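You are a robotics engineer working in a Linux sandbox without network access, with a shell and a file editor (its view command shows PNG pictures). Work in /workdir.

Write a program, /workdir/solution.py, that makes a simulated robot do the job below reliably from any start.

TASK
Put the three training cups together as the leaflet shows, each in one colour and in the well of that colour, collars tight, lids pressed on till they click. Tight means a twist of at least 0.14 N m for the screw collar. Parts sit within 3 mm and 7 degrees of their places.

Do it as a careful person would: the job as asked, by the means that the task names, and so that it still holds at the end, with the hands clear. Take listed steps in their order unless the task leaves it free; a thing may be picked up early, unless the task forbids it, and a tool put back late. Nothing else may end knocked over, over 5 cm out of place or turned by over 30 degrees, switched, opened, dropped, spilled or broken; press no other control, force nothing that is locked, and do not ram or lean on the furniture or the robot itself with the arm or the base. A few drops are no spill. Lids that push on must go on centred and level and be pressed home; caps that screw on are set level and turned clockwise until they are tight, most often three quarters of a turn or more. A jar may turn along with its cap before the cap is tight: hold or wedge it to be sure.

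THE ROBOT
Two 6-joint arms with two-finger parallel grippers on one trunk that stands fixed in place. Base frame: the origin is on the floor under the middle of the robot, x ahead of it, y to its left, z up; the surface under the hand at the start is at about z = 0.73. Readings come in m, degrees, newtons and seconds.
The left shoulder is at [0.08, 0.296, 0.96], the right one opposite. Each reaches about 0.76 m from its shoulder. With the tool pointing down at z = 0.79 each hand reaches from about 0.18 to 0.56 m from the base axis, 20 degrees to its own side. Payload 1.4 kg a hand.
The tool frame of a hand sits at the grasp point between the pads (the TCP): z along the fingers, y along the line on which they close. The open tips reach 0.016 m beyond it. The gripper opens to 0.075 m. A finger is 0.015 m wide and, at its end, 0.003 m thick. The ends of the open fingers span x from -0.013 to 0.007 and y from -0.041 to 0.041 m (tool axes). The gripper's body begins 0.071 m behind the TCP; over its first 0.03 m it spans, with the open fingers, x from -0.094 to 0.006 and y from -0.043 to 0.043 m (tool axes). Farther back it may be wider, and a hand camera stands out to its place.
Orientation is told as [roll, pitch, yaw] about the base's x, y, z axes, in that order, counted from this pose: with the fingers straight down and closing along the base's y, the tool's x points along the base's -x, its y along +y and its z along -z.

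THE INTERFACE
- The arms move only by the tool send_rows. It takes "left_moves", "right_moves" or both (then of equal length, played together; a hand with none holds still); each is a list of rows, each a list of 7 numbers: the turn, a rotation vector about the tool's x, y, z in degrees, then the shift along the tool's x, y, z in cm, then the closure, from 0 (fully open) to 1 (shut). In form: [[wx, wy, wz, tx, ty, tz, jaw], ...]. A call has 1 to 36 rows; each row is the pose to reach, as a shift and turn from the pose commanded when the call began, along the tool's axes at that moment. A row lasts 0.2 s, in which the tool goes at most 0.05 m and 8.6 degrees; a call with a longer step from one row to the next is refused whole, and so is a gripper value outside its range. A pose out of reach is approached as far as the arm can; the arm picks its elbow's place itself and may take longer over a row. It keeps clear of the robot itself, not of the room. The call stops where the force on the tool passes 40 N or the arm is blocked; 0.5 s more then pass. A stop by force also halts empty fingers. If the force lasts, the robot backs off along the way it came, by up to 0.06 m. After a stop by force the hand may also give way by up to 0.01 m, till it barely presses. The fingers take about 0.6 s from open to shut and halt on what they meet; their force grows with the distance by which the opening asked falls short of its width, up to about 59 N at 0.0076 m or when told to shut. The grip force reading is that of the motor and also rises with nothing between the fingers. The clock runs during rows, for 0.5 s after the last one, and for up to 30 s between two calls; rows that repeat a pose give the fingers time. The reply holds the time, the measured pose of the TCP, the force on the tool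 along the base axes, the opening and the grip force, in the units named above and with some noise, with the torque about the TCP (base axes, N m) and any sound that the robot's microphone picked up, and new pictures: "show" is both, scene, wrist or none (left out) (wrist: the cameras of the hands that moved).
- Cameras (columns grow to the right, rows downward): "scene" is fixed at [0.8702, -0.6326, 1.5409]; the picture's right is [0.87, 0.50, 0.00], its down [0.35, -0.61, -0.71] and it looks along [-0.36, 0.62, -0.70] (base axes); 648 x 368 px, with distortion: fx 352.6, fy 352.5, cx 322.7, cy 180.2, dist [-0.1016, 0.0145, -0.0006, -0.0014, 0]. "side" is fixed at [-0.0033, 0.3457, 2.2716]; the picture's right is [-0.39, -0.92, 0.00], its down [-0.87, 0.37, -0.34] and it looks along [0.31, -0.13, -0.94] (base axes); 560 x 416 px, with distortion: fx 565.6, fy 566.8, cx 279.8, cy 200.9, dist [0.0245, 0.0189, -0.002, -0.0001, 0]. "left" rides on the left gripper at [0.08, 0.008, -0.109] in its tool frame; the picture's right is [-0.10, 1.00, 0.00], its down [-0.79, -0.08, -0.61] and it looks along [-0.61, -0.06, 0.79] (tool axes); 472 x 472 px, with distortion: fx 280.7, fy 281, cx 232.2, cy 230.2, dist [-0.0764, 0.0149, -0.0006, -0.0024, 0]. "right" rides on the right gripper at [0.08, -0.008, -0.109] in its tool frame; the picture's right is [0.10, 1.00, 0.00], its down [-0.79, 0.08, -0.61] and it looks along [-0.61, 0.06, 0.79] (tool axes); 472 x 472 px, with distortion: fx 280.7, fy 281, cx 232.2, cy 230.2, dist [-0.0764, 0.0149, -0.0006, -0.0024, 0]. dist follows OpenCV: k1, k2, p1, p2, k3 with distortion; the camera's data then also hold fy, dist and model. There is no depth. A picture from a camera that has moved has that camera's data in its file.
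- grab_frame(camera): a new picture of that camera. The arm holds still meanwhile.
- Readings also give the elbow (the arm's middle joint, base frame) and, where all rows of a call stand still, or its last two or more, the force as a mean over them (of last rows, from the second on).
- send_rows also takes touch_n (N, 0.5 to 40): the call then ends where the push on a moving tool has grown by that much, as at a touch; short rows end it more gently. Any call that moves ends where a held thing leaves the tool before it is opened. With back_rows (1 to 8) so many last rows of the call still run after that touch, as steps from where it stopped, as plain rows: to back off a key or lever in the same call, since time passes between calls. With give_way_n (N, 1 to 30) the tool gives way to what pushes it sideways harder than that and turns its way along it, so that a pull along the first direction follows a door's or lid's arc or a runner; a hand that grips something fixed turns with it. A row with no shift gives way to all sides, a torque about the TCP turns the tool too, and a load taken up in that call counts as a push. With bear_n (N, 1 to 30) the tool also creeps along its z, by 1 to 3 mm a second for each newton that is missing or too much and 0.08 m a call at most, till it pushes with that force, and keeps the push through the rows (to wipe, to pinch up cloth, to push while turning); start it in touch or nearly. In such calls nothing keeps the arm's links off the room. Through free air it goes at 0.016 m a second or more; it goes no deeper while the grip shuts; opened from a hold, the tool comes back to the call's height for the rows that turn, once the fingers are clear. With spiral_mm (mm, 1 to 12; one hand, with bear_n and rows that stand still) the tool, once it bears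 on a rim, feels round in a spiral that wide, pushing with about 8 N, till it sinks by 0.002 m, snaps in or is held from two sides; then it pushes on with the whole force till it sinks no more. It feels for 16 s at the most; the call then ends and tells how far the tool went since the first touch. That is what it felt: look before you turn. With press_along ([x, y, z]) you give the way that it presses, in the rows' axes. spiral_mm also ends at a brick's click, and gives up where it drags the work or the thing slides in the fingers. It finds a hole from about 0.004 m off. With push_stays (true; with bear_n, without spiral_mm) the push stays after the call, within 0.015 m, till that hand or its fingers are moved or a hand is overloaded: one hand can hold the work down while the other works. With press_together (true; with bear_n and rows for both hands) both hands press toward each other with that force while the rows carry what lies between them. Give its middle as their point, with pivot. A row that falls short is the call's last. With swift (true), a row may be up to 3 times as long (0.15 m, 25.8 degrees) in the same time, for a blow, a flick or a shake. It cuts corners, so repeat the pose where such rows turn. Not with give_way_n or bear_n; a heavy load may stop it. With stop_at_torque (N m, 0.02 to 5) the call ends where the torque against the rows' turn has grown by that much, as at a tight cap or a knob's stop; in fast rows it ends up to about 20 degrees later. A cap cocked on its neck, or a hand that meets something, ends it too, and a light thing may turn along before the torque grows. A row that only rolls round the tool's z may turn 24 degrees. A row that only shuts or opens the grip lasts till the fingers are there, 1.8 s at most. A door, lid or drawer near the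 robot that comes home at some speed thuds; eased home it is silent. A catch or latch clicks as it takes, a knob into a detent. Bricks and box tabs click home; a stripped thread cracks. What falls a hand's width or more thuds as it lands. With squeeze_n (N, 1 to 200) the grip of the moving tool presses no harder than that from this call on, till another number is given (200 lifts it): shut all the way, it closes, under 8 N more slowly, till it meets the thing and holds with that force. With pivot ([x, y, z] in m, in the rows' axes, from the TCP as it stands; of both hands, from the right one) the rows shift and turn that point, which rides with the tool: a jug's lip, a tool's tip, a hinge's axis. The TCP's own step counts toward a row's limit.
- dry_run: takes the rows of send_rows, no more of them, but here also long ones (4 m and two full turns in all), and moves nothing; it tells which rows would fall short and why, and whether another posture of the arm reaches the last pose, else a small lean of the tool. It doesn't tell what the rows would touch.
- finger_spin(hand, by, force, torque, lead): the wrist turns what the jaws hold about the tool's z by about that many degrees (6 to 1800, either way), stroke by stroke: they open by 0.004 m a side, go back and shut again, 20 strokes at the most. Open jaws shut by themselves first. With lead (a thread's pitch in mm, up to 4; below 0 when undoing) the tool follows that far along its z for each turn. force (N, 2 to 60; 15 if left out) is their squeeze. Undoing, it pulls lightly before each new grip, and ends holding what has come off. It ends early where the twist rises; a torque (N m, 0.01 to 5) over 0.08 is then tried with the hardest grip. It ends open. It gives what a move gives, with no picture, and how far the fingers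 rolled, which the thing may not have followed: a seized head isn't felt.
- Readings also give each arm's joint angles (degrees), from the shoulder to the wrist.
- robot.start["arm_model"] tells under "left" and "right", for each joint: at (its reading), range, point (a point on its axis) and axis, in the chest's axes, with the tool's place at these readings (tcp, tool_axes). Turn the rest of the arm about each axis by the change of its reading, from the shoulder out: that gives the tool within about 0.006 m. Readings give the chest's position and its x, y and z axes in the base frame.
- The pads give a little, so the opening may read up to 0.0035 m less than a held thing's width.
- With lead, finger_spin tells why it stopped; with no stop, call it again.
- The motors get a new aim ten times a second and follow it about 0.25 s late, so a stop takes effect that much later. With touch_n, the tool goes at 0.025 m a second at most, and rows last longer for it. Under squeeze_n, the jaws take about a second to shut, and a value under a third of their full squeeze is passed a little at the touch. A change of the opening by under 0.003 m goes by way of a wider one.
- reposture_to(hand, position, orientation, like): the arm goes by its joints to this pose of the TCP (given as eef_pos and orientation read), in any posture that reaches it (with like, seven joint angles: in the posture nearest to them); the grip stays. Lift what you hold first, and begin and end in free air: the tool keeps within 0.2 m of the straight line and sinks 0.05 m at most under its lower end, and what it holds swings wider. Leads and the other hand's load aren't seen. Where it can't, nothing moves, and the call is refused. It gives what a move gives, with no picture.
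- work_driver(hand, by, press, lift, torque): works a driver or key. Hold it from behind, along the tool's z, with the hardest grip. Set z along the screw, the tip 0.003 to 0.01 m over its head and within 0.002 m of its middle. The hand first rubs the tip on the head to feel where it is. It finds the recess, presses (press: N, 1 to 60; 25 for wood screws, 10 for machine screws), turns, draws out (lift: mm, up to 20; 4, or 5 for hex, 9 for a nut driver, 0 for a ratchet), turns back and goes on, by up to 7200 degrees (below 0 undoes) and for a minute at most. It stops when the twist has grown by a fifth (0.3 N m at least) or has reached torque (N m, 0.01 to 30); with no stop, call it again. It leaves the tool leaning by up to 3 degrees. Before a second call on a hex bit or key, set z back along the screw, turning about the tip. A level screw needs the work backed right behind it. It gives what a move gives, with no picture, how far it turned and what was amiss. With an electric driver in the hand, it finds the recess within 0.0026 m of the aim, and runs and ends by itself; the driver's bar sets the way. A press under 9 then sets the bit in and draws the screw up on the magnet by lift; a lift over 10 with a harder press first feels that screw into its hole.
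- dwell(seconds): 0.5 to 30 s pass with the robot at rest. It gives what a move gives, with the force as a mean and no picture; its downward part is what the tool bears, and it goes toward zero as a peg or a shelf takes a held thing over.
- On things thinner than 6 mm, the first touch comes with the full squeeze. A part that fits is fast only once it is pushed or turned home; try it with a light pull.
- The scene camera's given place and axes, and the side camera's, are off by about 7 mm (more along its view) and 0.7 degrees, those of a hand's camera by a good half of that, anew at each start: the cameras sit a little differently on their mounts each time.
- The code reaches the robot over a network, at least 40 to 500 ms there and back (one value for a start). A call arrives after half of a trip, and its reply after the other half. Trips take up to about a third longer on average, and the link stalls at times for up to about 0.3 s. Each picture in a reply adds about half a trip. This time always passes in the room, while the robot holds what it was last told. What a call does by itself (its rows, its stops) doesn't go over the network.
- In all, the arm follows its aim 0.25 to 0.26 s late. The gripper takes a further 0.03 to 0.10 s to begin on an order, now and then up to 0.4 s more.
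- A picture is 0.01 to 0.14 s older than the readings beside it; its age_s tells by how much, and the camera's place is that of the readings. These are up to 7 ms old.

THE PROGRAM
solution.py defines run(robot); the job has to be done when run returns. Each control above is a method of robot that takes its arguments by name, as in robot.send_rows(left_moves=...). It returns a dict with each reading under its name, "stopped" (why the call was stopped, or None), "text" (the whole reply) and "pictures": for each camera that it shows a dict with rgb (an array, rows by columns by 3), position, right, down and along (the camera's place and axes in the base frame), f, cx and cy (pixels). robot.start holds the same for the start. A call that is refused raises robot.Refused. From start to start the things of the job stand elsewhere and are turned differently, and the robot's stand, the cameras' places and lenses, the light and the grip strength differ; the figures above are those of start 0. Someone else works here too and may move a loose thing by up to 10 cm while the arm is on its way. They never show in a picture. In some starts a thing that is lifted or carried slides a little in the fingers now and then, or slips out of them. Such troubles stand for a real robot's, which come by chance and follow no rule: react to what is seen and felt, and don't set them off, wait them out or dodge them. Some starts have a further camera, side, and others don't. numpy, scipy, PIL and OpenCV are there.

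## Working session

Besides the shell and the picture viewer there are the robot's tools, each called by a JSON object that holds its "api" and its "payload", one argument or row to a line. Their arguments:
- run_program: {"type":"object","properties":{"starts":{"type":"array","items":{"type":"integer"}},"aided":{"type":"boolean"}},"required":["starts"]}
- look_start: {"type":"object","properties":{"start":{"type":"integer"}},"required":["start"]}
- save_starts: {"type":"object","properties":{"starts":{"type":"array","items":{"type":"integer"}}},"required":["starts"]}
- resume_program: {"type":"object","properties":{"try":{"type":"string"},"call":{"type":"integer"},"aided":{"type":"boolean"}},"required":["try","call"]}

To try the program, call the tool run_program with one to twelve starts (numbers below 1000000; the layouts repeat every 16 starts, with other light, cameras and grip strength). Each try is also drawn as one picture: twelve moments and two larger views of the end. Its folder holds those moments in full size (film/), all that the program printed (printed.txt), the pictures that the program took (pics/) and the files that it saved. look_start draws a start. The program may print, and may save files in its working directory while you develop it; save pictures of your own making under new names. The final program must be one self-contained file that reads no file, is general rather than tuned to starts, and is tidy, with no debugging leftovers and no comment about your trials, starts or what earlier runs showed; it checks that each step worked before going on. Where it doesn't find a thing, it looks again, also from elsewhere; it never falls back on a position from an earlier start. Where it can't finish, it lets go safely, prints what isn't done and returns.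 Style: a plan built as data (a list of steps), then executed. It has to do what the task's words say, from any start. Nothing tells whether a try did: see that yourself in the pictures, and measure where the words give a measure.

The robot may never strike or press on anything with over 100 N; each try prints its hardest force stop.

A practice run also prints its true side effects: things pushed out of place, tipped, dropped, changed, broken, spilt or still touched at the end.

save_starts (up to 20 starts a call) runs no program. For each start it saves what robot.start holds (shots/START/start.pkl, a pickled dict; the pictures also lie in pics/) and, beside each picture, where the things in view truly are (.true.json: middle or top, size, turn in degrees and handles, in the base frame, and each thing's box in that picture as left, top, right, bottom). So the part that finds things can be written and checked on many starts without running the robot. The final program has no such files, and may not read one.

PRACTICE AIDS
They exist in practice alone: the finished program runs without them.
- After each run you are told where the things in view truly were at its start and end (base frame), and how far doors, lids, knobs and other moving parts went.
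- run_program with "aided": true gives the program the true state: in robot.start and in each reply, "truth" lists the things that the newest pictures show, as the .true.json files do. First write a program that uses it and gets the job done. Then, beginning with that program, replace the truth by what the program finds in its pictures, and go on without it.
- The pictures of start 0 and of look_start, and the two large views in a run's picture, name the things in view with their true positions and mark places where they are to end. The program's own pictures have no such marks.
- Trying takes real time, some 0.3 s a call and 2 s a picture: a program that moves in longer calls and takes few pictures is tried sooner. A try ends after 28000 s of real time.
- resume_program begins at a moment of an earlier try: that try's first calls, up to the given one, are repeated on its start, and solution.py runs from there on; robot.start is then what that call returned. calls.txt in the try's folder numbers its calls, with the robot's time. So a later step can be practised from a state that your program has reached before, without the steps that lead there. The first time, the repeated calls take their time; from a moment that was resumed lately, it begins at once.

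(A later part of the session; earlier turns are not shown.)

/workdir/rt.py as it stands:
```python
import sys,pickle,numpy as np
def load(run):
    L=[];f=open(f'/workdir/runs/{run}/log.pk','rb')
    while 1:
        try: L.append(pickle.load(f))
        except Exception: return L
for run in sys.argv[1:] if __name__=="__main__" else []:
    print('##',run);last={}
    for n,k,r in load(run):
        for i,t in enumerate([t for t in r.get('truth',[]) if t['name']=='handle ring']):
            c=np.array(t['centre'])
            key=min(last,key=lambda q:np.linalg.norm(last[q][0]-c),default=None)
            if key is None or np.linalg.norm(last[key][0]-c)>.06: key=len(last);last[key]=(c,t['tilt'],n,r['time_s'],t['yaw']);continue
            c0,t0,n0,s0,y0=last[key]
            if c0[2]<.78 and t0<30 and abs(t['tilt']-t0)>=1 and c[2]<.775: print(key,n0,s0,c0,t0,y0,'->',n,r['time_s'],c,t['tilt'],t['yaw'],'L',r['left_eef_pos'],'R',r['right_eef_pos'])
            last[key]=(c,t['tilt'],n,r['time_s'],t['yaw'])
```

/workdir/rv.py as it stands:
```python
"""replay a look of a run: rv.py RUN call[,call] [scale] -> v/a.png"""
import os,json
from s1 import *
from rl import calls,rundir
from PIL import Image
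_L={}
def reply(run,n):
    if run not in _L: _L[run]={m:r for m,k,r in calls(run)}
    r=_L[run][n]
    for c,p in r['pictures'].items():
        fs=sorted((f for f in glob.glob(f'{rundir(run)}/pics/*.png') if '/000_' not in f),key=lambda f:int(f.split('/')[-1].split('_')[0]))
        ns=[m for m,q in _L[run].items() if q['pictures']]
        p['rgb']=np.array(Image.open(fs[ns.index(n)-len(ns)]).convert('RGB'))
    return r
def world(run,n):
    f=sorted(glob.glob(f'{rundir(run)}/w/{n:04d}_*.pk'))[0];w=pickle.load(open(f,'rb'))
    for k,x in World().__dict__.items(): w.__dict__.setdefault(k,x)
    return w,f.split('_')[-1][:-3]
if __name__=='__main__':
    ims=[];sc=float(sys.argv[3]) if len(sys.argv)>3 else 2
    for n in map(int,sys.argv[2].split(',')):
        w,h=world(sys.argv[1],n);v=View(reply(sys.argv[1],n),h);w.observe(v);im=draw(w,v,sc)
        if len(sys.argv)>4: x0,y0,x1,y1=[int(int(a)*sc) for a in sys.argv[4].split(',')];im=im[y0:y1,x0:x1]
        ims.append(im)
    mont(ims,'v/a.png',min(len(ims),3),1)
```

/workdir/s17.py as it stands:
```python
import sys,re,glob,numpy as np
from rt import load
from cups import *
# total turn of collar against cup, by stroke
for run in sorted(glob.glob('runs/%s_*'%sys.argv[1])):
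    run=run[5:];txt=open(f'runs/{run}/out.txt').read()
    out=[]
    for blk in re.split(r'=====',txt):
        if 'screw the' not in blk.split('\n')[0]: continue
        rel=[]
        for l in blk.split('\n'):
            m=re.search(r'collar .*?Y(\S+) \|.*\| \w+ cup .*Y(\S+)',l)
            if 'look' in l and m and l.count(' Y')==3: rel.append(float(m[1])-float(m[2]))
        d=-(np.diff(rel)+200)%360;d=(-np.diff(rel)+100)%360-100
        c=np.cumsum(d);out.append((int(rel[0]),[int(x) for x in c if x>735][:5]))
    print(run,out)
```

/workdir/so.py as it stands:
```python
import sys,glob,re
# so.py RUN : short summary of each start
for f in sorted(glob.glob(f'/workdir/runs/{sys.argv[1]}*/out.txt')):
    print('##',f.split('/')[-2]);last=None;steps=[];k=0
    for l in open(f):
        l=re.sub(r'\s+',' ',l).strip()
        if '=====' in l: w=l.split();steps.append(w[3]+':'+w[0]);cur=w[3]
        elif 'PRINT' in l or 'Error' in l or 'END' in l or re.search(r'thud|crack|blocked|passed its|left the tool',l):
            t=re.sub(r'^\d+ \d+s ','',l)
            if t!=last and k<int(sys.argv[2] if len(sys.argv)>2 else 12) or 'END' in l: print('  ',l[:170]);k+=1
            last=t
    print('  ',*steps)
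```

{"api": "run_program", "payload": {
  "starts": [32,35,36,38,39,40,41,42,44,45,46,47],
  "aided": true
}}

```text
start 32: the program ran to its end; ended at 1770 s after 660 calls; force stops 0; side effects: none; picture: runs/026_start32/film.png
truly, at the start (base frame, m): training cup middle [0.405, 0.454, 0.79], turned -77.0 degrees; handle ring middle [0.656, -0.068, 0.764], turned -144.0 degrees; drinking spout middle [0.367, -0.252, 0.749], turned 122.0 degrees; training cup middle [0.343, 0.296, 0.779], turned 71.0 degrees; handle ring middle [0.578, 0.271, 0.77], turned -17.0 degrees; drinking spout middle [0.346, -0.11, 0.749], turned -109.0 degrees; training cup middle [0.532, 0.405, 0.79], turned 134.0 degrees; handle ring middle [0.342, 0.166, 0.759], turned -153.0 degrees; drinking spout middle [0.379, -0.382, 0.754], turned -5.0 degrees; screw collar middle [0.688, -0.251, 0.75], turned -44.0 degrees; cup lid middle [0.595, -0.383, 0.758], turned 44.0 degrees; screw collar middle [0.685, -0.344, 0.751], turned -126.0 degrees; cup lid middle [0.558, -0.097, 0.758], turned 89.0 degrees; screw collar middle [0.484, -0.358, 0.753], turned 65.0 degrees; cup lid middle [0.515, -0.182, 0.758], turned -132.0 degrees; cup holder middle [0.455, 0.04, 0.754], turned -90.0 degrees
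truly, at the end (base frame, m): training cup middle [0.454, 0.135, 0.797], turned -118.0 degrees; handle ring middle [0.455, 0.135, 0.802], turned 91.0 degrees; drinking spout middle [0.455, 0.04, 0.859], turned 177.0 degrees; training cup middle [0.455, 0.04, 0.797], turned 56.0 degrees; handle ring middle [0.454, 0.041, 0.802], turned 91.0 degrees; drinking spout middle [0.454, 0.134, 0.859], turned -66.0 degrees; training cup middle [0.455, -0.056, 0.797], turned 80.0 degrees; handle ring middle [0.456, -0.056, 0.802], turned -91.0 degrees; drinking spout middle [0.455, -0.056, 0.859], turned 57.0 degrees; screw collar middle [0.454, 0.135, 0.845], turned -43.0 degrees; cup lid middle [0.454, 0.135, 0.869], turned 97.0 degrees; screw collar middle [0.455, 0.04, 0.845], turned -120.0 degrees; cup lid middle [0.455, 0.04, 0.869], turned 84.0 degrees; screw collar middle [0.455, -0.056, 0.845], turned 71.0 degrees; cup lid middle [0.455, -0.056, 0.869], turned -114.0 degrees; checked tea towel middle [0.274, 0.63, 0.748]

start 35: the program ran to its end; ended at 1345 s after 391 calls; force stops 0; side effects: none; picture: runs/026_start35/film.png
truly, at the start (base frame, m): training cup middle [0.319, 0.412, 0.756], turned -86.0 degrees; handle ring middle [0.6, -0.1, 0.771], turned -90.0 degrees; drinking spout middle [0.371, -0.313, 0.749], turned 56.0 degrees; training cup middle [0.336, 0.209, 0.756], turned 97.0 degrees; handle ring middle [0.612, 0.164, 0.77], turned -105.0 degrees; drinking spout middle [0.375, -0.105, 0.751], turned -171.0 degrees; training cup middle [0.58, 0.329, 0.79], turned 133.0 degrees; handle ring middle [0.6, -0.01, 0.771], turned -90.0 degrees; drinking spout middle [0.344, -0.227, 0.749], turned -63.0 degrees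; screw collar middle [0.52, -0.206, 0.753], turned 57.0 degrees; cup lid middle [0.637, -0.4, 0.758], turned -147.0 degrees; screw collar middle [0.551, -0.382, 0.753], turned 91.0 degrees; cup lid middle [0.523, -0.476, 0.747], turned 43.0 degrees; screw collar middle [0.695, -0.195, 0.749], turned -173.0 degrees; cup lid middle [0.631, -0.305, 0.758], turned -142.0 degrees; cup holder middle [0.455, -0.01, 0.754], turned -90.0 degrees
truly, at the end (base frame, m): training cup middle [0.456, 0.086, 0.797], turned -180.0 degrees; handle ring middle [0.455, 0.085, 0.802], turned -89.0 degrees; drinking spout middle [0.371, -0.313, 0.749], turned 56.0 degrees; training cup middle [0.456, -0.01, 0.797], turned -79.0 degrees; handle ring middle [0.457, -0.01, 0.802], turned -90.0 degrees; drinking spout middle [0.346, 0.046, 0.744], turned -31.0 degrees; training cup middle [0.454, -0.106, 0.797], turned 76.0 degrees; handle ring middle [0.454, -0.106, 0.802], turned -90.0 degrees; drinking spout middle [0.454, -0.106, 0.859], turned -44.0 degrees; screw collar middle [0.52, -0.206, 0.753], turned 57.0 degrees; cup lid middle [0.637, -0.4, 0.758], turned -147.0 degrees; screw collar middle [0.551, -0.382, 0.753], turned 91.0 degrees; cup lid middle [0.523, -0.476, 0.747], turned 43.0 degrees; screw collar middle [0.454, -0.106, 0.845], turned 164.0 degrees; cup lid middle [0.454, -0.106, 0.869], turned -113.0 degrees; checked tea towel middle [0.274, 0.58, 0.748]

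start 36: the program ran to its end; ended at 1692 s after 624 calls; force stops 0; side effects: none; picture: runs/026_start36/film.png
truly, at the start (base frame, m): training cup middle [0.598, 0.347, 0.79], turned -174.0 degrees; handle ring middle [0.6, -0.05, 0.771], turned -90.0 degrees; drinking spout middle [0.588, -0.404, 0.755], turned -9.0 degrees; training cup middle [0.509, 0.408, 0.79], turned -79.0 degrees; handle ring middle [0.59, 0.193, 0.77], turned -70.0 degrees; drinking spout middle [0.591, -0.289, 0.76], turned 77.0 degrees; training cup middle [0.34, 0.232, 0.779], turned 58.0 degrees; handle ring middle [0.677, 0.068, 0.748], turned -108.0 degrees; drinking spout middle [0.66, -0.364, 0.76], turned 160.0 degrees; screw collar middle [0.503, -0.425, 0.742], turned 33.0 degrees; cup lid middle [0.365, -0.213, 0.747], turned 38.0 degrees; screw collar middle [0.53, -0.184, 0.753], turned -88.0 degrees; cup lid middle [0.474, -0.339, 0.758], turned -55.0 degrees; screw collar middle [0.348, -0.034, 0.742], turned 150.0 degrees; cup lid middle [0.653, -0.141, 0.758], turned 41.0 degrees; cup holder middle [0.455, 0.04, 0.754], turned -90.0 degrees
truly, at the end (base frame, m): training cup middle [0.455, 0.134, 0.797], turned 161.0 degrees; handle ring middle [0.455, 0.135, 0.802], turned -91.0 degrees; drinking spout middle [0.455, -0.054, 0.859], turned 59.0 degrees; training cup middle [0.454, 0.04, 0.797], turned -119.0 degrees; handle ring middle [0.453, 0.04, 0.802], turned -89.0 degrees; drinking spout middle [0.454, 0.135, 0.859], turned 128.0 degrees; training cup middle [0.455, -0.054, 0.797], turned 44.0 degrees; handle ring middle [0.456, -0.054, 0.802], turned -90.0 degrees; drinking spout middle [0.454, 0.04, 0.859], turned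 -157.0 degrees; screw collar middle [0.455, 0.134, 0.845], turned 101.0 degrees; cup lid middle [0.455, 0.134, 0.869], turned 71.0 degrees; screw collar middle [0.454, 0.04, 0.845], turned -102.0 degrees; cup lid middle [0.454, 0.04, 0.869], turned -8.0 degrees; screw collar middle [0.455, -0.054, 0.845], turned 118.0 degrees; cup lid middle [0.455, -0.054, 0.869], turned 53.0 degrees; checked tea towel middle [0.274, 0.63, 0.748]

start 38: the program ran to its end; ended at 1843 s after 667 calls; force stops 0; side effects: none; picture: runs/026_start38/film.png
truly, at the start (base frame, m): training cup middle [0.347, 0.139, 0.779], turned -91.0 degrees; handle ring middle [0.363, -0.242, 0.759], turned 6.0 degrees; drinking spout middle [0.362, -0.028, 0.749], turned 1.0 degrees; training cup middle [0.549, 0.29, 0.79], turned -3.0 degrees; handle ring middle [0.653, 0.091, 0.764], turned -39.0 degrees; drinking spout middle [0.695, -0.151, 0.751], turned -147.0 degrees; training cup middle [0.526, 0.196, 0.79], turned -127.0 degrees; handle ring middle [0.6, -0.06, 0.771], turned -90.0 degrees; drinking spout middle [0.594, -0.509, 0.754], turned -76.0 degrees; screw collar middle [0.356, -0.431, 0.742], turned 110.0 degrees; cup lid middle [0.661, -0.261, 0.758], turned 115.0 degrees; screw collar middle [0.687, -0.393, 0.75], turned 134.0 degrees; cup lid middle [0.605, -0.344, 0.758], turned -88.0 degrees; screw collar middle [0.546, -0.248, 0.753], turned -177.0 degrees; cup lid middle [0.509, -0.515, 0.747], turned 150.0 degrees; cup holder middle [0.455, -0.06, 0.754], turned -90.0 degrees
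truly, at the end (base frame, m): training cup middle [0.455, 0.034, 0.797], turned -104.0 degrees; handle ring middle [0.455, 0.034, 0.802], turned 88.0 degrees; drinking spout middle [0.455, 0.035, 0.859], turned 9.0 degrees; training cup middle [0.455, -0.061, 0.797], turned -55.0 degrees; handle ring middle [0.456, -0.061, 0.802], turned -92.0 degrees; drinking spout middle [0.454, -0.156, 0.859], turned -156.0 degrees; training cup middle [0.454, -0.156, 0.797], turned 174.0 degrees; handle ring middle [0.454, -0.156, 0.802], turned -91.0 degrees; drinking spout middle [0.454, -0.061, 0.859], turned -12.0 degrees; screw collar middle [0.455, 0.034, 0.845], turned 133.0 degrees; cup lid middle [0.455, 0.034, 0.869], turned 155.0 degrees; screw collar middle [0.455, -0.061, 0.845], turned 128.0 degrees; cup lid middle [0.455, -0.061, 0.869], turned -50.0 degrees; screw collar middle [0.454, -0.156, 0.845], turned 139.0 degrees; cup lid middle [0.454, -0.156, 0.869], turned -101.0 degrees; checked tea towel middle [0.274, 0.53, 0.748]

start 39: the program ran to its end; ended at 1751 s after 692 calls; force stops 0; side effects: none; picture: runs/026_start39/film.png
truly, at the start (base frame, m): training cup middle [0.604, 0.308, 0.79], turned -16.0 degrees; handle ring middle [0.639, -0.108, 0.764], turned -90.0 degrees; drinking spout middle [0.346, -0.299, 0.749], turned -167.0 degrees; training cup middle [0.545, 0.226, 0.79], turned 86.0 degrees; handle ring middle [0.436, 0.287, 0.752], turned 64.0 degrees; drinking spout middle [0.358, -0.224, 0.749], turned -168.0 degrees; training cup middle [0.495, 0.465, 0.79], turned 74.0 degrees; handle ring middle [0.649, 0.071, 0.77], turned -168.0 degrees; drinking spout middle [0.527, -0.153, 0.76], turned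 -154.0 degrees; screw collar middle [0.355, -0.075, 0.742], turned -104.0 degrees; cup lid middle [0.607, -0.235, 0.758], turned -11.0 degrees; screw collar middle [0.502, -0.232, 0.753], turned -74.0 degrees; cup lid middle [0.696, -0.191, 0.753], turned 96.0 degrees; screw collar middle [0.456, -0.425, 0.742], turned 141.0 degrees; cup lid middle [0.696, -0.293, 0.753], turned 161.0 degrees; cup holder middle [0.455, 0.04, 0.754], turned -90.0 degrees
truly, at the end (base frame, m): training cup middle [0.455, 0.135, 0.797], turned -36.0 degrees; handle ring middle [0.455, 0.135, 0.802], turned -92.0 degrees; drinking spout middle [0.455, -0.056, 0.859], turned -123.0 degrees; training cup middle [0.455, 0.04, 0.797], turned 70.0 degrees; handle ring middle [0.455, 0.04, 0.802], turned -90.0 degrees; drinking spout middle [0.454, 0.04, 0.859], turned -146.0 degrees; training cup middle [0.455, -0.056, 0.797], turned -9.0 degrees; handle ring middle [0.456, -0.056, 0.802], turned -91.0 degrees; drinking spout middle [0.455, 0.135, 0.859], turned -120.0 degrees; screw collar middle [0.455, 0.135, 0.845], turned -161.0 degrees; cup lid middle [0.455, 0.135, 0.869], turned 28.0 degrees; screw collar middle [0.455, 0.04, 0.845], turned -83.0 degrees; cup lid middle [0.455, 0.04, 0.869], turned 113.0 degrees; screw collar middle [0.455, -0.056, 0.845], turned 162.0 degrees; cup lid middle [0.455, -0.056, 0.869], turned -164.0 degrees; checked tea towel middle [0.274, 0.63, 0.748]

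start 40: the program ran to its end; ended at 1961 s after 658 calls; force stops 0; side effects: none; picture: runs/026_start40/film.png
truly, at the start (base frame, m): training cup middle [0.328, 0.413, 0.756], turned -99.0 degrees; handle ring middle [0.6, -0.05, 0.771], turned -90.0 degrees; drinking spout middle [0.361, 0.04, 0.749], turned -98.0 degrees; training cup middle [0.509, 0.24, 0.79], turned -102.0 degrees; handle ring middle [0.656, 0.23, 0.77], turned 3.0 degrees; drinking spout middle [0.573, -0.33, 0.76], turned 49.0 degrees; training cup middle [0.556, 0.365, 0.79], turned -136.0 degrees; handle ring middle [0.6, 0.04, 0.771], turned -90.0 degrees; drinking spout middle [0.377, -0.325, 0.754], turned -100.0 degrees; screw collar middle [0.427, -0.412, 0.748], turned 106.0 degrees; cup lid middle [0.588, -0.409, 0.754], turned 84.0 degrees; screw collar middle [0.699, -0.271, 0.748], turned 93.0 degrees; cup lid middle [0.489, -0.155, 0.758], turned 169.0 degrees; screw collar middle [0.669, -0.155, 0.753], turned 126.0 degrees; cup lid middle [0.576, -0.192, 0.758], turned -65.0 degrees; cup holder middle [0.455, 0.04, 0.754], turned -90.0 degrees
truly, at the end (base frame, m): training cup middle [0.454, 0.135, 0.797], turned 162.0 degrees; handle ring middle [0.454, 0.135, 0.802], turned -92.0 degrees; drinking spout middle [0.454, 0.135, 0.859], turned -85.0 degrees; training cup middle [0.454, 0.04, 0.797], turned -120.0 degrees; handle ring middle [0.453, 0.04, 0.802], turned -91.0 degrees; training cup middle [0.455, -0.054, 0.797], turned 171.0 degrees; handle ring middle [0.454, -0.054, 0.802], turned -91.0 degrees; drinking spout middle [0.454, 0.041, 0.859], turned -54.0 degrees; screw collar middle [0.454, 0.135, 0.845], turned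 -170.0 degrees; cup lid middle [0.454, 0.135, 0.869], turned -169.0 degrees; screw collar middle [0.454, 0.04, 0.845], turned 77.0 degrees; cup lid middle [0.454, 0.04, 0.869], turned 173.0 degrees; screw collar middle [0.455, -0.054, 0.845], turned 97.0 degrees; cup lid middle [0.455, -0.054, 0.869], turned -52.0 degrees; checked tea towel middle [0.274, 0.63, 0.748]; linen basket middle [0.365, 0.635, 0.76], turned -90.0 degrees

start 41: the program ran to its end; ended at 1759 s after 641 calls; force stops 0; side effects: none; picture: runs/026_start41/film.png
truly, at the start (base frame, m): training cup middle [0.539, 0.527, 0.79], turned -161.0 degrees; handle ring middle [0.658, 0.042, 0.764], turned 139.0 degrees; drinking spout middle [0.434, -0.151, 0.76], turned -69.0 degrees; training cup middle [0.366, 0.412, 0.779], turned 32.0 degrees; handle ring middle [0.645, 0.298, 0.752], turned 152.0 degrees; drinking spout middle [0.365, -0.034, 0.749], turned 71.0 degrees; training cup middle [0.537, 0.34, 0.79], turned -70.0 degrees; handle ring middle [0.341, 0.23, 0.759], turned 171.0 degrees; drinking spout middle [0.644, -0.246, 0.76], turned -149.0 degrees; screw collar middle [0.521, -0.316, 0.748], turned 145.0 degrees; cup lid middle [0.535, -0.159, 0.758], turned 99.0 degrees; screw collar middle [0.4, -0.266, 0.753], turned -116.0 degrees; cup lid middle [0.653, -0.106, 0.758], turned 114.0 degrees; screw collar middle [0.515, -0.075, 0.753], turned 180.0 degrees; cup lid middle [0.348, -0.169, 0.747], turned -170.0 degrees; cup holder middle [0.455, 0.14, 0.754], turned -90.0 degrees
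truly, at the end (base frame, m): training cup middle [0.455, 0.234, 0.797], turned 148.0 degrees; handle ring middle [0.455, 0.234, 0.802], turned -90.0 degrees; drinking spout middle [0.454, 0.14, 0.859], turned -37.0 degrees; training cup middle [0.454, 0.14, 0.797], turned -8.0 degrees; handle ring middle [0.455, 0.139, 0.802], turned -91.0 degrees; drinking spout middle [0.455, 0.234, 0.859], turned 104.0 degrees; training cup middle [0.455, 0.045, 0.797], turned -101.0 degrees; handle ring middle [0.455, 0.045, 0.802], turned 90.0 degrees; drinking spout middle [0.454, 0.045, 0.859], turned -93.0 degrees; screw collar middle [0.455, 0.234, 0.845], turned -114.0 degrees; cup lid middle [0.455, 0.234, 0.869], turned 128.0 degrees; screw collar middle [0.454, 0.14, 0.845], turned -148.0 degrees; cup lid middle [0.454, 0.14, 0.869], turned 149.0 degrees; screw collar middle [0.455, 0.045, 0.845], turned 144.0 degrees; cup lid middle [0.455, 0.045, 0.869], turned -137.0 degrees; checked tea towel middle [0.274, 0.73, 0.748]

start 42: the program ran to its end; ended at 2335 s after 832 calls; force stops 1, the hardest at 40 N; side effects: none; picture: runs/026_start42/film.png
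truly, at the start (base frame, m): training cup middle [0.681, 0.273, 0.79], turned 173.0 degrees; handle ring middle [0.656, -0.02, 0.756], turned 80.0 degrees; drinking spout middle [0.409, -0.004, 0.749], turned -19.0 degrees; training cup middle [0.387, 0.182, 0.779], turned -55.0 degrees; handle ring middle [0.61, 0.453, 0.77], turned 123.0 degrees; drinking spout middle [0.605, -0.103, 0.76], turned -162.0 degrees; training cup middle [0.403, 0.322, 0.779], turned 67.0 degrees; handle ring middle [0.592, 0.155, 0.756], turned -162.0 degrees; drinking spout middle [0.4, -0.098, 0.749], turned -77.0 degrees; screw collar middle [0.561, -0.216, 0.753], turned 126.0 degrees; cup lid middle [0.528, -0.316, 0.747], turned 68.0 degrees; screw collar middle [0.61, -0.311, 0.749], turned -148.0 degrees; cup lid middle [0.41, -0.211, 0.747], turned -58.0 degrees; screw collar middle [0.507, -0.067, 0.753], turned 143.0 degrees; cup lid middle [0.668, -0.224, 0.758], turned -81.0 degrees; cup holder middle [0.505, 0.14, 0.754], turned -90.0 degrees
truly, at the end (base frame, m): training cup middle [0.505, 0.235, 0.797], turned 152.0 degrees; handle ring middle [0.505, 0.235, 0.802], turned -91.0 degrees; drinking spout middle [0.504, 0.14, 0.859], turned -1.0 degrees; training cup middle [0.505, 0.14, 0.797], turned -32.0 degrees; handle ring middle [0.505, 0.14, 0.802], turned 89.0 degrees; drinking spout middle [0.605, -0.103, 0.76], turned -162.0 degrees; training cup middle [0.393, 0.066, 0.756], turned -130.0 degrees; handle ring middle [0.498, 0.036, 0.774], turned 62.0 degrees; drinking spout middle [0.505, 0.235, 0.859], turned -13.0 degrees; screw collar middle [0.505, 0.235, 0.845], turned 165.0 degrees; cup lid middle [0.505, 0.235, 0.869], turned 81.0 degrees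; screw collar middle [0.505, 0.14, 0.845], turned -73.0 degrees; cup lid middle [0.505, 0.14, 0.869], turned -20.0 degrees; screw collar middle [0.507, -0.067, 0.753], turned 143.0 degrees; cup lid middle [0.668, -0.224, 0.758], turned -81.0 degrees; checked tea towel middle [0.324, 0.73, 0.748]

start 44: the program ran to its end; ended at 1806 s after 634 calls; force stops 0; side effects: none; picture: runs/026_start44/film.png
truly, at the start (base frame, m): training cup middle [0.58, 0.212, 0.79], turned 69.0 degrees; handle ring middle [0.645, -0.138, 0.77], turned -18.0 degrees; drinking spout middle [0.693, -0.01, 0.754], turned 151.0 degrees; training cup middle [0.337, 0.345, 0.779], turned -93.0 degrees; handle ring middle [0.6, 0.3, 0.77], turned -84.0 degrees; drinking spout middle [0.692, -0.335, 0.754], turned 132.0 degrees; training cup middle [0.509, 0.411, 0.79], turned 179.0 degrees; handle ring middle [0.676, 0.14, 0.764], turned -17.0 degrees; drinking spout middle [0.338, -0.161, 0.749], turned -60.0 degrees; screw collar middle [0.553, -0.425, 0.742], turned 109.0 degrees; cup lid middle [0.548, -0.261, 0.758], turned 86.0 degrees; screw collar middle [0.532, -0.174, 0.753], turned 167.0 degrees; cup lid middle [0.372, 0.051, 0.753], turned 93.0 degrees; screw collar middle [0.429, -0.204, 0.753], turned 24.0 degrees; cup lid middle [0.42, -0.426, 0.747], turned -16.0 degrees; cup holder middle [0.455, 0.04, 0.754], turned -90.0 degrees
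truly, at the end (base frame, m): training cup middle [0.455, 0.134, 0.797], turned 29.0 degrees; handle ring middle [0.456, 0.135, 0.802], turned -91.0 degrees; drinking spout middle [0.454, 0.134, 0.859], turned -134.0 degrees; training cup middle [0.456, 0.041, 0.797], turned -133.0 degrees; handle ring middle [0.456, 0.041, 0.802], turned -90.0 degrees; drinking spout middle [0.456, -0.056, 0.859], turned 156.0 degrees; training cup middle [0.455, -0.056, 0.797], turned 107.0 degrees; handle ring middle [0.456, -0.056, 0.802], turned 89.0 degrees; drinking spout middle [0.456, 0.041, 0.859], turned -29.0 degrees; screw collar middle [0.455, 0.134, 0.845], turned 155.0 degrees; cup lid middle [0.455, 0.134, 0.869], turned 122.0 degrees; screw collar middle [0.456, 0.041, 0.845], turned 147.0 degrees; cup lid middle [0.456, 0.041, 0.869], turned 72.0 degrees; screw collar middle [0.455, -0.056, 0.845], turned -21.0 degrees; cup lid middle [0.455, -0.056, 0.869], turned 64.0 degrees; checked tea towel middle [0.274, 0.63, 0.748]

start 45: the program ran to its end; ended at 1584 s after 623 calls; force stops 0; side effects: none; picture: runs/026_start45/film.png
truly, at the start (base frame, m): training cup middle [0.475, 0.284, 0.79], turned 135.0 degrees; handle ring middle [0.599, -0.143, 0.77], turned -14.0 degrees; drinking spout middle [0.56, -0.329, 0.76], turned -151.0 degrees; training cup middle [0.351, 0.389, 0.779], turned -2.0 degrees; handle ring middle [0.604, 0.288, 0.77], turned -100.0 degrees; drinking spout middle [0.445, -0.207, 0.76], turned 176.0 degrees; training cup middle [0.498, 0.436, 0.79], turned -29.0 degrees; handle ring middle [0.574, 0.068, 0.756], turned -71.0 degrees; drinking spout middle [0.34, -0.158, 0.749], turned -8.0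 degrees; screw collar middle [0.515, -0.253, 0.753], turned 180.0 degrees; cup lid middle [0.608, -0.411, 0.753], turned 32.0 degrees; screw collar middle [0.362, -0.335, 0.742], turned 82.0 degrees; cup lid middle [0.698, -0.132, 0.753], turned -107.0 degrees; screw collar middle [0.681, -0.308, 0.752], turned -82.0 degrees; cup lid middle [0.492, -0.347, 0.758], turned -174.0 degrees; cup holder middle [0.455, 0.04, 0.754], turned -90.0 degrees
truly, at the end (base frame, m): training cup middle [0.454, 0.135, 0.797], turned 123.0 degrees; handle ring middle [0.455, 0.134, 0.802], turned -91.0 degrees; drinking spout middle [0.454, -0.056, 0.859], turned -130.0 degrees; training cup middle [0.455, 0.039, 0.797], turned -54.0 degrees; handle ring middle [0.455, 0.039, 0.802], turned -90.0 degrees; drinking spout middle [0.455, 0.039, 0.859], turned -154.0 degrees; training cup middle [0.455, -0.056, 0.797], turned -103.0 degrees; handle ring middle [0.454, -0.055, 0.802], turned -91.0 degrees; drinking spout middle [0.454, 0.135, 0.859], turned 28.0 degrees; screw collar middle [0.454, 0.135, 0.845], turned -166.0 degrees; cup lid middle [0.454, 0.135, 0.869], turned 144.0 degrees; screw collar middle [0.455, 0.039, 0.845], turned 70.0 degrees; cup lid middle [0.455, 0.039, 0.869], turned -79.0 degrees; screw collar middle [0.455, -0.056, 0.845], turned -103.0 degrees; cup lid middle [0.455, -0.056, 0.869], turned -136.0 degrees; checked tea towel middle [0.274, 0.63, 0.748]

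start 46: the program ran to its end; ended at 1708 s after 685 calls; force stops 0; side effects: none; picture: runs/026_start46/film.png
truly, at the start (base frame, m): training cup middle [0.492, 0.347, 0.79], turned -69.0 degrees; handle ring middle [0.701, -0.019, 0.764], turned -39.0 degrees; drinking spout middle [0.509, -0.325, 0.76], turned -2.0 degrees; training cup middle [0.406, 0.264, 0.779], turned -27.0 degrees; handle ring middle [0.642, 0.391, 0.77], turned 98.0 degrees; drinking spout middle [0.452, -0.196, 0.76], turned -99.0 degrees; training cup middle [0.376, 0.425, 0.756], turned 93.0 degrees; handle ring middle [0.723, 0.222, 0.764], turned 18.0 degrees; drinking spout middle [0.724, -0.304, 0.76], turned 138.0 degrees; screw collar middle [0.732, -0.124, 0.751], turned -158.0 degrees; cup lid middle [0.434, -0.363, 0.747], turned 53.0 degrees; screw collar middle [0.415, -0.27, 0.742], turned 122.0 degrees; cup lid middle [0.403, 0.04, 0.747], turned 82.0 degrees; screw collar middle [0.633, -0.14, 0.753], turned -120.0 degrees; cup lid middle [0.614, -0.351, 0.755], turned -85.0 degrees; cup holder middle [0.505, 0.09, 0.754], turned -90.0 degrees
truly, at the end (base frame, m): training cup middle [0.505, 0.184, 0.797], turned -81.0 degrees; handle ring middle [0.505, 0.183, 0.802], turned 90.0 degrees; training cup middle [0.504, 0.089, 0.797], turned 132.0 degrees; handle ring middle [0.504, 0.09, 0.802], turned -90.0 degrees; drinking spout middle [0.504, -0.005, 0.859], turned -82.0 degrees; training cup middle [0.504, -0.005, 0.797], turned -46.0 degrees; handle ring middle [0.504, -0.005, 0.802], turned -89.0 degrees; drinking spout middle [0.505, 0.089, 0.859], turned 7.0 degrees; screw collar middle [0.505, 0.184, 0.845], turned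 -157.0 degrees; cup lid middle [0.505, 0.184, 0.869], turned 80.0 degrees; screw collar middle [0.504, 0.089, 0.845], turned -63.0 degrees; cup lid middle [0.504, 0.089, 0.869], turned 58.0 degrees; screw collar middle [0.504, -0.005, 0.845], turned -144.0 degrees; cup lid middle [0.504, -0.005, 0.869], turned -7.0 degrees; checked tea towel middle [0.324, 0.68, 0.748]; linen basket middle [0.415, 0.685, 0.76], turned -90.0 degrees

start 47: the program ran to its end; ended at 1525 s after 541 calls; force stops 0; side effects: none; picture: runs/026_start47/film.png
truly, at the start (base frame, m): training cup middle [0.406, 0.455, 0.779], turned 17.0 degrees; handle ring middle [0.645, -0.075, 0.77], turned 72.0 degrees; drinking spout middle [0.399, -0.089, 0.749], turned 96.0 degrees; training cup middle [0.404, 0.127, 0.779], turned 146.0 degrees; handle ring middle [0.618, 0.371, 0.77], turned -154.0 degrees; drinking spout middle [0.513, -0.174, 0.76], turned -6.0 degrees; training cup middle [0.509, 0.408, 0.79], turned -125.0 degrees; handle ring middle [0.65, 0.09, 0.771], turned -90.0 degrees; drinking spout middle [0.453, -0.154, 0.76], turned 4.0 degrees; screw collar middle [0.393, 0.031, 0.742], turned 125.0 degrees; cup lid middle [0.455, -0.359, 0.753], turned -26.0 degrees; screw collar middle [0.585, -0.239, 0.753], turned 150.0 degrees; cup lid middle [0.546, -0.379, 0.747], turned 118.0 degrees; screw collar middle [0.734, -0.287, 0.751], turned -142.0 degrees; cup lid middle [0.709, -0.193, 0.758], turned -35.0 degrees; cup holder middle [0.505, 0.09, 0.754], turned -90.0 degrees
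truly, at the end (base frame, m): training cup middle [0.504, 0.184, 0.797], turned -23.0 degrees; handle ring middle [0.504, 0.185, 0.802], turned -91.0 degrees; drinking spout middle [0.503, 0.185, 0.859], turned 128.0 degrees; training cup middle [0.504, 0.089, 0.797], turned 159.0 degrees; handle ring middle [0.505, 0.089, 0.802], turned -90.0 degrees; drinking spout middle [0.505, -0.005, 0.859], turned 1.0 degrees; training cup middle [0.505, -0.005, 0.797], turned -166.0 degrees; handle ring middle [0.505, -0.005, 0.802], turned -86.0 degrees; screw collar middle [0.504, 0.184, 0.845], turned 103.0 degrees; cup lid middle [0.504, 0.184, 0.869], turned 31.0 degrees; screw collar middle [0.504, 0.089, 0.845], turned 151.0 degrees; cup lid middle [0.504, 0.089, 0.869], turned -176.0 degrees; screw collar middle [0.778, -0.336, 0.742], turned -156.0 degrees; cup lid middle [0.709, -0.193, 0.758], turned -35.0 degrees; checked tea towel middle [0.324, 0.681, 0.748]; linen basket middle [0.415, 0.685, 0.76], turned -90.0 degrees
```

```bash
cd /workdir; cp cups.py cups_026.py; python3 so.py 026 16 | cut -c1-200; grep -il "leant\|lean on\|rammed" runs/026_*/*.txt; cat vo.py mv.py
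```

```text
## 026_start32
   24 50s PRINT moving away teal ring
   31 74s PRINT put aside teal ring
   660 1770s END real 2772 cpu 130
   0:0 1:24 2:37 3:53 4:72 5:88 6:106 7:143 8:159 9:176 10:198 11:213 12:230 13:316 14:339 15:425 16:448 17:553 18:573 19:588 20:608 21:621 22:639 23:649 24:653 25:655 26:659
## 026_start35
   212 643s PRINT put a spout on the teal cup: there is no way to take the spout from where it lies
   218 688s PRINT put a spout on the yellow cup: there is no way to take the spout from where it lies
   239 786s PRINT put a spout on the teal cup: there is no way to take the spout from where it lies
   245 835s PRINT put a spout on the yellow cup: there is no way to take the spout from where it lies
   354 1177s PRINT put a spout on the teal cup: there is no way to take the spout from where it lies
   357 1222s PRINT put a spout on the yellow cup: there is no way to take the spout from where it lies
   391 1345s PRINT Not done: put a spout on the teal cup
   391 1345s PRINT Not done: put a spout on the yellow cup
   391 1345s PRINT Not done: set the collar on the teal cup
   391 1345s PRINT Not done: screw the teal collar tight
   391 1345s PRINT Not done: set the collar on the yellow cup
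   391 1345s PRINT Not done: screw the yellow collar tight
   391 1345s PRINT Not done: set the lid on the teal cup
   391 1345s PRINT Not done: press the teal lid till it clicks
   391 1345s PRINT Not done: set the lid on the yellow cup
   391 1345s PRINT Not done: press the yellow lid till it clicks
   391 1345s END real 1898 cpu 290
   0:0 1:24 2:24 3:55 4:87 5:112 6:132 7:170 8:186 9:218 10:222 8:239 9:245 15:249 16:266 8:354 9:357 21:360 22:377 8:387 9:387 25:387 8:390 9:390 26:390
## 026_start36
   122 344s PRINT put the ring on the pink cup: something is in the way of the left hand
   624 1692s END real 2561 cpu 152
   0:0 1:24 2:24 3:41 4:63 5:79 6:96 7:113 8:156 9:177 10:192 11:212 12:229 13:313 14:331 15:414 16:431 17:519 18:538 19:553 20:571 21:583 22:603 23:613 24:617 25:619 26:623
## 026_start38
   24 51s PRINT moving away yellow ring
   222 627s PRINT put a spout on the pink cup: there is no way to take the spout from where it lies
   667 1843s END real 2895 cpu 176
   0:0 1:24 2:38 3:58 4:77 5:95 6:118 7:156 8:173 9:196 10:215 10:225 11:228 12:245 13:330 14:363 10:450 15:469 16:487 17:573 18:589 19:602 20:620 21:630 22:649 23:659 24:662 25:664 26:666
## 026_start39
   24 48s PRINT moving away pink ring
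   34 79s PRINT put aside pink ring
   692 1751s END real 2625 cpu 127
   0:0 1:24 2:40 3:56 4:77 5:104 6:123 7:143 8:179 9:201 10:222 11:252 12:270 13:358 14:382 15:468 16:494 17:589 18:611 19:621 20:639 21:650 22:671 23:681 24:685 25:687 26:691
## 026_start40
   658 1961s END real 2836 cpu 144
   0:0 1:33 2:33 3:66 4:86 5:111 6:129 7:183 8:199 9:214 10:236 11:251 12:268 13:352 14:371 15:455 16:474 17:561 18:577 19:589 20:607 21:618 22:636 23:647 24:651 25:653 26:657
## 026_start41
   24 53s PRINT moving away teal ring
   641 1759s END real 2617 cpu 135
   0:0 1:24 2:40 3:56 4:72 5:89 6:109 7:131 8:149 9:168 10:184 11:203 12:221 13:303 14:328 15:411 16:432 17:519 18:554 19:565 20:592 21:603 22:623 23:633 24:636 25:638 26:640
## 026_start42
   24 51s PRINT moving away teal ring
   42 109s PRINT moving away pink ring
   116 316s !! stopped in row 6 (left hand): the held thing left the tool; the commanded pose is now the measured one
   116 316s PRINT put the ring on the teal cup: the left arm did not get through: stopped in row 6 (left hand): the held thing left the tool; the commanded pose is now the m
   190 531s PRINT put the ring on the pink cup: the pink ring would not go on
   191 534s PRINT put aside pink ring
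   279 822s PRINT put the ring on the pink cup: the pink ring does not come to sit
   294 873s PRINT put the ring on the pink cup: something is in the way of the right hand
   304 903s PRINT put the ring on the pink cup: the right hand did not get the grip it meant to
   412 1207s PRINT put the ring on the pink cup: the pink ring does not come to sit
   463 1343s PRINT put the ring on the pink cup: something is in the way of the left hand
   511 1474s PRINT put the ring on the pink cup: there is no way to take the pink ring from where it lies
   518 1523s !! stopped in row 15 (right hand): the force on the tool passed its limit at 40 N (the readings are from after the stop); the commanded pose is now the measured
   518 1523s PRINT set the collar on the teal cup: the right arm did not get through: stopped in row 15 (right hand): the force on the tool passed its limit at 40 N (the rea
   529 1545s PRINT put aside teal collar
   832 2335s PRINT Not done: put the ring on the pink cup
   832 2335s END real 3107 cpu 316
   0:0 1:24 2:55 3:79 4:98 5:114 6:135 7:152 7:295 8:465 9:482 7:497 11:514 12:558 13:647 14:665 7:752 17:752 18:786 19:797 20:816 7:826 23:826 24:829 7:831 26:831
## 026_start44
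   24 55s PRINT moving away pink ring
   37 100s PRINT moving away spout
   46 131s PRINT put aside spout
   634 1806s END real 2648 cpu 141
   0:0 1:24 2:52 3:70 4:86 5:106 6:123 7:156 8:175 9:191 10:206 11:237 12:256 13:341 14:359 15:441 16:459 17:542 18:558 19:568 20:585 21:595 22:613 23:623 24:627 25:629 26:633
## 026_start45
   24 46s PRINT moving away pink ring
   623 1584s END real 2480 cpu 134
   0:0 1:24 2:38 3:55 4:71 5:88 6:120 7:137 8:154 9:170 10:188 11:205 12:222 13:305 14:326 15:407 16:435 17:521 18:538 19:551 20:571 21:583 22:602 23:612 24:616 25:618 26:622
## 026_start46
   24 47s PRINT moving away teal ring
   38 85s PRINT moving away teal collar
   46 108s PRINT put aside teal collar
   541 1392s !! stopped in row 9 (right hand): the arm was blocked; the commanded pose is now the measured one
   685 1708s END real 2715 cpu 150
   0:0 1:24 2:52 3:71 4:87 5:106 6:126 7:144 8:180 9:206 10:224 11:246 12:264 13:346 14:364 15:448 16:468 17:572 18:611 19:621 20:638 21:648 22:666 23:676 24:680 25:682 26:684
## 026_start47
   24 50s PRINT moving away teal ring
   79 208s PRINT stand the pink cup in its well: the pink cup slipped out of the fingers
   114 302s !! stopped in row 7 (left hand): the held thing left the tool; the commanded pose is now the measured one
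   114 302s PRINT put the ring on the teal cup: the teal ring slipped out of the fingers
   458 1252s PRINT set the collar on the pink cup: there is no way to take the pink collar from where it lies
   541 1525s PRINT Not done: set the collar on the pink cup
   541 1525s PRINT Not done: screw the pink collar tight
   541 1525s PRINT Not done: set the lid on the pink cup
   541 1525s PRINT Not done: press the pink lid till it clicks
   541 1525s PRINT Not done: check the pink cup
   541 1525s END real 2194 cpu 185
   0:0 1:24 2:37 3:54 4:73 5:103 6:137 7:171 8:191 9:206 10:221 11:239 12:260 13:345 14:367 15:454 15:462 17:465 18:490 19:500 20:520 15:531 23:536 24:538 15:540 26:540
import sys,glob,re
# vo.py RUN_startS from to [maxlines]
f=f'/workdir/runs/{sys.argv[1]}/out.txt'
a,b=int(sys.argv[2]),int(sys.argv[3]);n=0;W=int(sys.argv[4]) if len(sys.argv)>4 else 230;last=None
for l in open(f):
    m=re.match(r'(\d+) ',l)
    if m: n=int(m.group(1))
    if a<=n<=b and 'travel' not in l and l!=last:
        l2=re.sub(r'\s+',' ',l).replace('teal ','t.').replace('yellow ','y.').replace('pink ','p.')
        l2=re.sub(r'\| \S+ \[[^\]]*\] t\S+ h\S+ UNSEEN( err\[[^\]]*\] T\S+ Y\S+)?','|U',l2)
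        print(l2[:W])
    last=l
"""mv.py run:call run:call ... -> v/a.png  (env SC scale, CROP)"""
from rv import *
ims=[];sc=float(os.environ.get('SC',1.3))
for a in sys.argv[1:]:
    run,n=a.split(':');n=int(n)
    w,h=world(run,n);v=View(reply(run,n),h);w.observe(v);im=draw(w,v,sc)
    if 'CROP' in os.environ: x0,y0,x1,y1=[int(int(a)*sc) for a in os.environ['CROP'].split(',')];im=im[y0:y1,x0:x1]
    im=im.copy();cv2.putText(im,a,(3,12),0,.45,(255,255,255),1,cv2.LINE_AA);ims.append(im)
mont(ims,'v/a.png',min(len(ims),int(os.environ.get('COLS',3))),1)
```

```bash
cd /workdir; export OMP_NUM_THREADS=1; python3 s17.py 026 2>&1 | tail -15
```

```text
026_start32 [(121, [763, 765, 765, 766]), (-131, [765, 766, 766, 765]), (36, [761, 764, 764, 764, 765])]
026_start35 [(-227, [763, 765, 765, 765, 765])]
026_start36 [(-15, [763, 765, 765, 765]), (61, [763, 765, 765, 764]), (120, [764, 765, 765, 765, 765])]
026_start38 [(-78, [764, 765, 765, 765]), (228, [762, 765, 765, 765, 765]), (-349, [764, 766, 766, 766, 766])]
026_start39 [(-79, [764, 765, 765, 766]), (-107, [764, 766, 766, 766]), (-144, [764, 765, 765, 765, 765])]
026_start40 [(-287, [765, 765, 765, 766]), (242, [763, 765, 765, 765]), (-29, [764, 765, 765, 765, 765])]
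026_start41 [(-216, [763, 766, 766, 765]), (-95, [764, 765, 765, 765]), (-69, [764, 765, 765, 765])]
026_start42 [(-302, [765, 765, 765, 765]), (4, [765, 765, 765, 765])]
026_start44 [(-189, [764, 765, 765, 765]), (-35, [764, 765, 765, 764]), (-82, [764, 765, 765, 765, 766])]
026_start45 [(-245, [764, 765, 765, 764]), (169, [764, 765, 765, 765]), (46, [765, 765, 765, 765, 766])]
026_start46 [(-31, [764, 765, 765, 764]), (211, [765, 766, 766, 766, 766]), (-52, [764, 765, 765, 765, 765])]
026_start47 [(170, [761, 765, 765, 765]), (37, [764, 765, 765, 765])]
```

```bash
cd /workdir; python3 vo.py 026_start35 24 24 160 | head -20; python3 vo.py 026_start35 186 246 200 | grep -v creep
```

```text
24 56s look r | 
24 56s look r +y.collar +t.lid +p.lid | 
24 56s look r +y.lid | 
24 56s look r +spout +spout | 
24 56s look r | 
24 56s holder [460.9 -12.9 740.9] t0.0 h-0 q0.79/55 
24 56s t.cup [375.9 413.4 757.6] t90.1 h-176 UNSEEN err[8.0 -1.9 1.5] T90 Y-86.0 
24 56s y.cup [392.2 214.0 756.4] t90.3 h-173 UNSEEN err[7.5 -0.9 0.2] T90 Y97.0 
24 56s p.cup [590.4 325.2 741.0] t0.2 h5 UNSEEN err[10.6 -3.9 -0.0] T0 Y133.0 
24 56s t.ring [605.9 -104.4 797.9] t0.2 h89 q0.71/109 err[6.0 -4.3 2.4] T0 Y-90.0 
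24 56s y.ring [619.7 160.0 796.9] t0.5 h75 UNSEEN err[7.9 -4.0 2.4] T0 Y-105.0 
24 56s p.ring [606.4 -14.4 798.3] t0.2 h89 q0.76/71 err[6.4 -4.3 2.8] T0 Y-90.0 
24 56s spout [383.2 -107.1 732.5] t8.5 h-10 q0.84/73 err[5.4 -2.0 0.3] T8 Y-171.0 
24 56s spout [374.8 -315.7 729.4] t0.4 h14 q0.87/118 err[3.8 -2.8 -0.6] T0 Y56.0 
24 56s spout [348.2 -229.5 730.0] t0.1 h56 q0.87/125 err[4.2 -2.5 -0.0] T0 Y-63.0 
24 56s t.collar [525.0 -209.9 741.1] t0.0 h15 q0.81/61 err[5.0 -3.9 0.6] T0 Y57.0 
24 56s y.collar [554.5 -386.7 741.1] t0.1 h-130 q0.84/134 err[3.5 -4.7 0.6] T0 Y91.0 
24 56s p.collar [697.7 -199.9 737.6] t13.6 h-5 UNSEEN err[5.6 -5.0 0.8] T15 Y-173.0 
24 56s t.lid [640.3 -405.6 741.0] t0.1 h-8 q0.97/80 err[3.3 -5.6 0.5] T0 Y-147.0 
24 56s y.lid [525.3 -481.0 730.0] t0.1 h4 q0.91/78 err[2.3 -5.0 0.5] T0 Y43.0 
186 567s look r | p.ring [462.0 -109.8 828.5] t0.2 h89 q0.85/116 err[6.1 -4.9 2.0] T0 Y-90.0 | p.cup [461.6 -109.3 748.3] t0.2 h-50 q0.85/100 err[5.7 -4.3 0.3] T0 Y76.0 
186 567s ===== 8 put a spout on the t.cup real 734 cpu 42 
186 567s plan t spout [383.6 -107.8 732.3] t8.5 h-11 q0.89/85 err[5.8 -2.8 0.1] T8 Y-171.0 r [372.9 -111.1 771.7] q[-19 93 -4] d0.237 lean37 b30 w16 c0.1 -> False 
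189 576s look r | spout [383.5 -107.8 732.3] t8.4 h-11 q0.77/136 err[5.7 -2.8 0.1] T8 Y-171.0 |U 
191 584s closed 15.8 
193 587s look r | spout [383.6 -107.6 760.3] t12.3 h-14 q0.83/112 err[6.6 -2.4 -0.2] T12 Y-170.0 |U grip [-1.9 -0.1 2.7] [2.3 -5.3 3.9] w14.9 
193 587s placing r [461.1 77.5 883.3] q[54 87 -5] d0.497 lean25 
195 594s look r | spout [470.1 84.1 881.0] t14.2 h-0 q0.75/112 err[8.3 -3.5 -0.6] T15 Y-159.0 | t.cup [464.5 81.7 748.0] t0.4 h-8 q0.82/89 err[8.5 -4.0 -0.0] T0 Y178.0 grip [-2.7 -0.1 2.8] [1.8 -7.5 3
197 599s look r | spout [463.0 86.9 860.1] t12.9 h-0 q0.79/113 err[8.8 -3.4 -0.4] T13 Y-158.0 | t.cup [464.6 81.6 748.0] t0.4 h-8 q0.83/72 err[8.6 -4.1 -0.0] T0 Y178.0 grip [-2.7 -0.1 2.6] [1.6 -8.2 3
199 603s look r | spout [463.4 85.6 857.6] t12.3 h-1 q0.83/112 err[8.4 -3.5 0.1] T12 Y-159.0 | t.cup [464.6 81.6 748.0] t0.4 h-8 q0.84/68 err[8.6 -4.1 -0.0] T0 Y178.0 grip [-2.8 -0.1 2.7] [1.6 -8.8 3.
203 618s look r | spout [467.9 91.1 861.0] t22.3 h0 q0.84/88 err[10.4 -2.7 -0.5] T24 Y-161.0 | t.cup [465.1 81.8 748.0] t0.4 h-8 q0.77/73 err[10.1 -2.9 -0.0] T0 Y-180.0 grip [-8.9 0.2 4.8] [0.6 -20.5 
205 624s look r | spout [450.5 72.9 861.1] t12.9 h-1 q0.81/90 err[9.2 -3.4 -0.4] T13 Y-159.0 | t.cup [464.8 81.8 748.0] t0.4 h-8 q0.74/43 err[9.9 -2.9 -0.0] T0 Y-180.0 grip [-8.8 0.2 4.2] [0.4 -21.2 2
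207 628s look r | spout [445.0 70.8 854.8] t12.5 h-1 q0.83/87 err[8.9 -3.3 0.4] T12 Y-159.0 | t.cup [464.8 81.8 748.0] t0.4 h-8 q0.77/52 err[9.8 -2.9 -0.0] T0 Y-180.0 grip [-8.9 0.2 3.9] [0.4 -21.8 2.
209 638s let go 
212 643s look r ~spout | spout [370.9 43.7 751.5] t117.2 h177 q0.94/132 err[8.0 -1.1 -1.2] T117 Y-31.0 | t.cup [464.4 81.5 748.0] t0.4 h-8 q0.77/30 err[8.4 -4.2 -0.0] T0 Y-180.0 
212 643s NOPLAN spout [370.9 43.7 751.5] t117.2 h177 q0.94/132 err[8.0 -1.1 -1.2] T117 Y-31.0 
212 643s PRINT put a spout on the t.cup: there is no way to take the spout from where it lies 
214 659s NOPLAN spout [370.9 43.7 751.5] t117.2 h177 q0.94/132 err[8.0 -1.1 -1.2] T117 Y-31.0 
214 659s PRINT put a spout on the t.cup: there is no way to take the spout from where it lies 
216 674s NOPLAN spout [370.9 43.7 751.5] t117.2 h177 q0.94/132 err[8.0 -1.1 -1.2] T117 Y-31.0 
216 674s PRINT put a spout on the t.cup: there is no way to take the spout from where it lies 
218 688s ===== 9 put a spout on the y.cup real 919 cpu 79 
218 688s NOPLAN spout [370.9 43.7 751.5] t117.2 h177 q0.94/132 err[8.0 -1.1 -1.2] T117 Y-31.0 
218 688s PRINT put a spout on the y.cup: there is no way to take the spout from where it lies 
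220 705s NOPLAN spout [370.9 43.7 751.5] t117.2 h177 q0.94/132 err[8.0 -1.1 -1.2] T117 Y-31.0 
220 705s PRINT put a spout on the y.cup: there is no way to take the spout from where it lies 
221 720s NOPLAN spout [370.9 43.7 751.5] t117.2 h177 q0.94/132 err[8.0 -1.1 -1.2] T117 Y-31.0 
221 720s PRINT put a spout on the y.cup: there is no way to take the spout from where it lies 
222 736s ===== 10 put a spout on the p.cup real 996 cpu 117 
222 736s plan t spout [348.0 -230.0 729.7] t0.1 h56 UNSEEN err[4.1 -3.0 -0.3] T0 Y-63.0 r [343.7 -230.8 771.2] q[ 4 91 2] d0.237 lean20 b20 w16 c0.0 -> False 
225 745s look r | spout [348.1 -230.0 729.7] t0.0 h56 q0.80/128 err[4.1 -2.9 -0.3] T0 Y-63.0 |U 
229 759s closed 14.9 
231 762s look r | spout [343.7 -231.6 760.8] t0.6 h55 q0.80/105 err[2.6 -2.5 -0.2] T1 Y-63.0 |U grip [0.8 -0.3 -0.9] [0.8 -1.3 1.3] w14.9 
231 762s placing r [458.6 -109.7 881.7] q[44 88 -5] d0.420 lean19 
233 769s look r | spout [464.0 -113.6 879.2] t11.6 h74 q0.83/105 err[4.9 -3.7 0.8] T12 Y-44.0 | p.cup [461.4 -108.6 748.0] t0.2 h-50 q0.78/58 err[5.5 -3.6 0.0] T0 Y76.0 grip [0.8 -0.3 -0.7] [0.8 -1.0 
235 773s look r | spout [461.2 -110.6 857.4] t11.9 h75 q0.83/106 err[5.2 -3.7 1.0] T12 Y-44.0 | p.cup [461.4 -108.7 748.0] t0.2 h-50 q0.82/49 err[5.5 -3.7 0.0] T0 Y76.0 grip [0.8 -0.3 -0.7] [0.9 -0.9 
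236 781s let go 
239 786s look r | spout [461.7 -109.5 840.8] t0.2 h74 q0.83/113 err[4.8 -4.5 0.8] T0 Y-44.0 |U 
239 786s ===== 8 put a spout on the t.cup real 1055 cpu 120 
239 786s NOPLAN spout [370.4 43.4 751.4] t117.1 h176 q0.89/133 err[7.5 -1.3 -1.3] T117 Y-31.0 
239 786s PRINT put a spout on the t.cup: there is no way to take the spout from where it lies 
241 803s NOPLAN spout [370.4 43.4 751.4] t117.1 h176 q0.89/133 err[7.5 -1.3 -1.3] T117 Y-31.0 
241 803s PRINT put a spout on the t.cup: there is no way to take the spout from where it lies 
243 819s NOPLAN spout [370.4 43.4 751.4] t117.1 h176 q0.89/133 err[7.5 -1.3 -1.3] T117 Y-31.0 
243 819s PRINT put a spout on the t.cup: there is no way to take the spout from where it lies 
245 835s ===== 9 put a spout on the y.cup real 1125 cpu 157 
245 835s NOPLAN spout [370.4 43.4 751.4] t117.1 h176 q0.89/133 err[7.5 -1.3 -1.3] T117 Y-31.0 
245 835s PRINT put a spout on the y.cup: there is no way to take the spout from where it lies 
```

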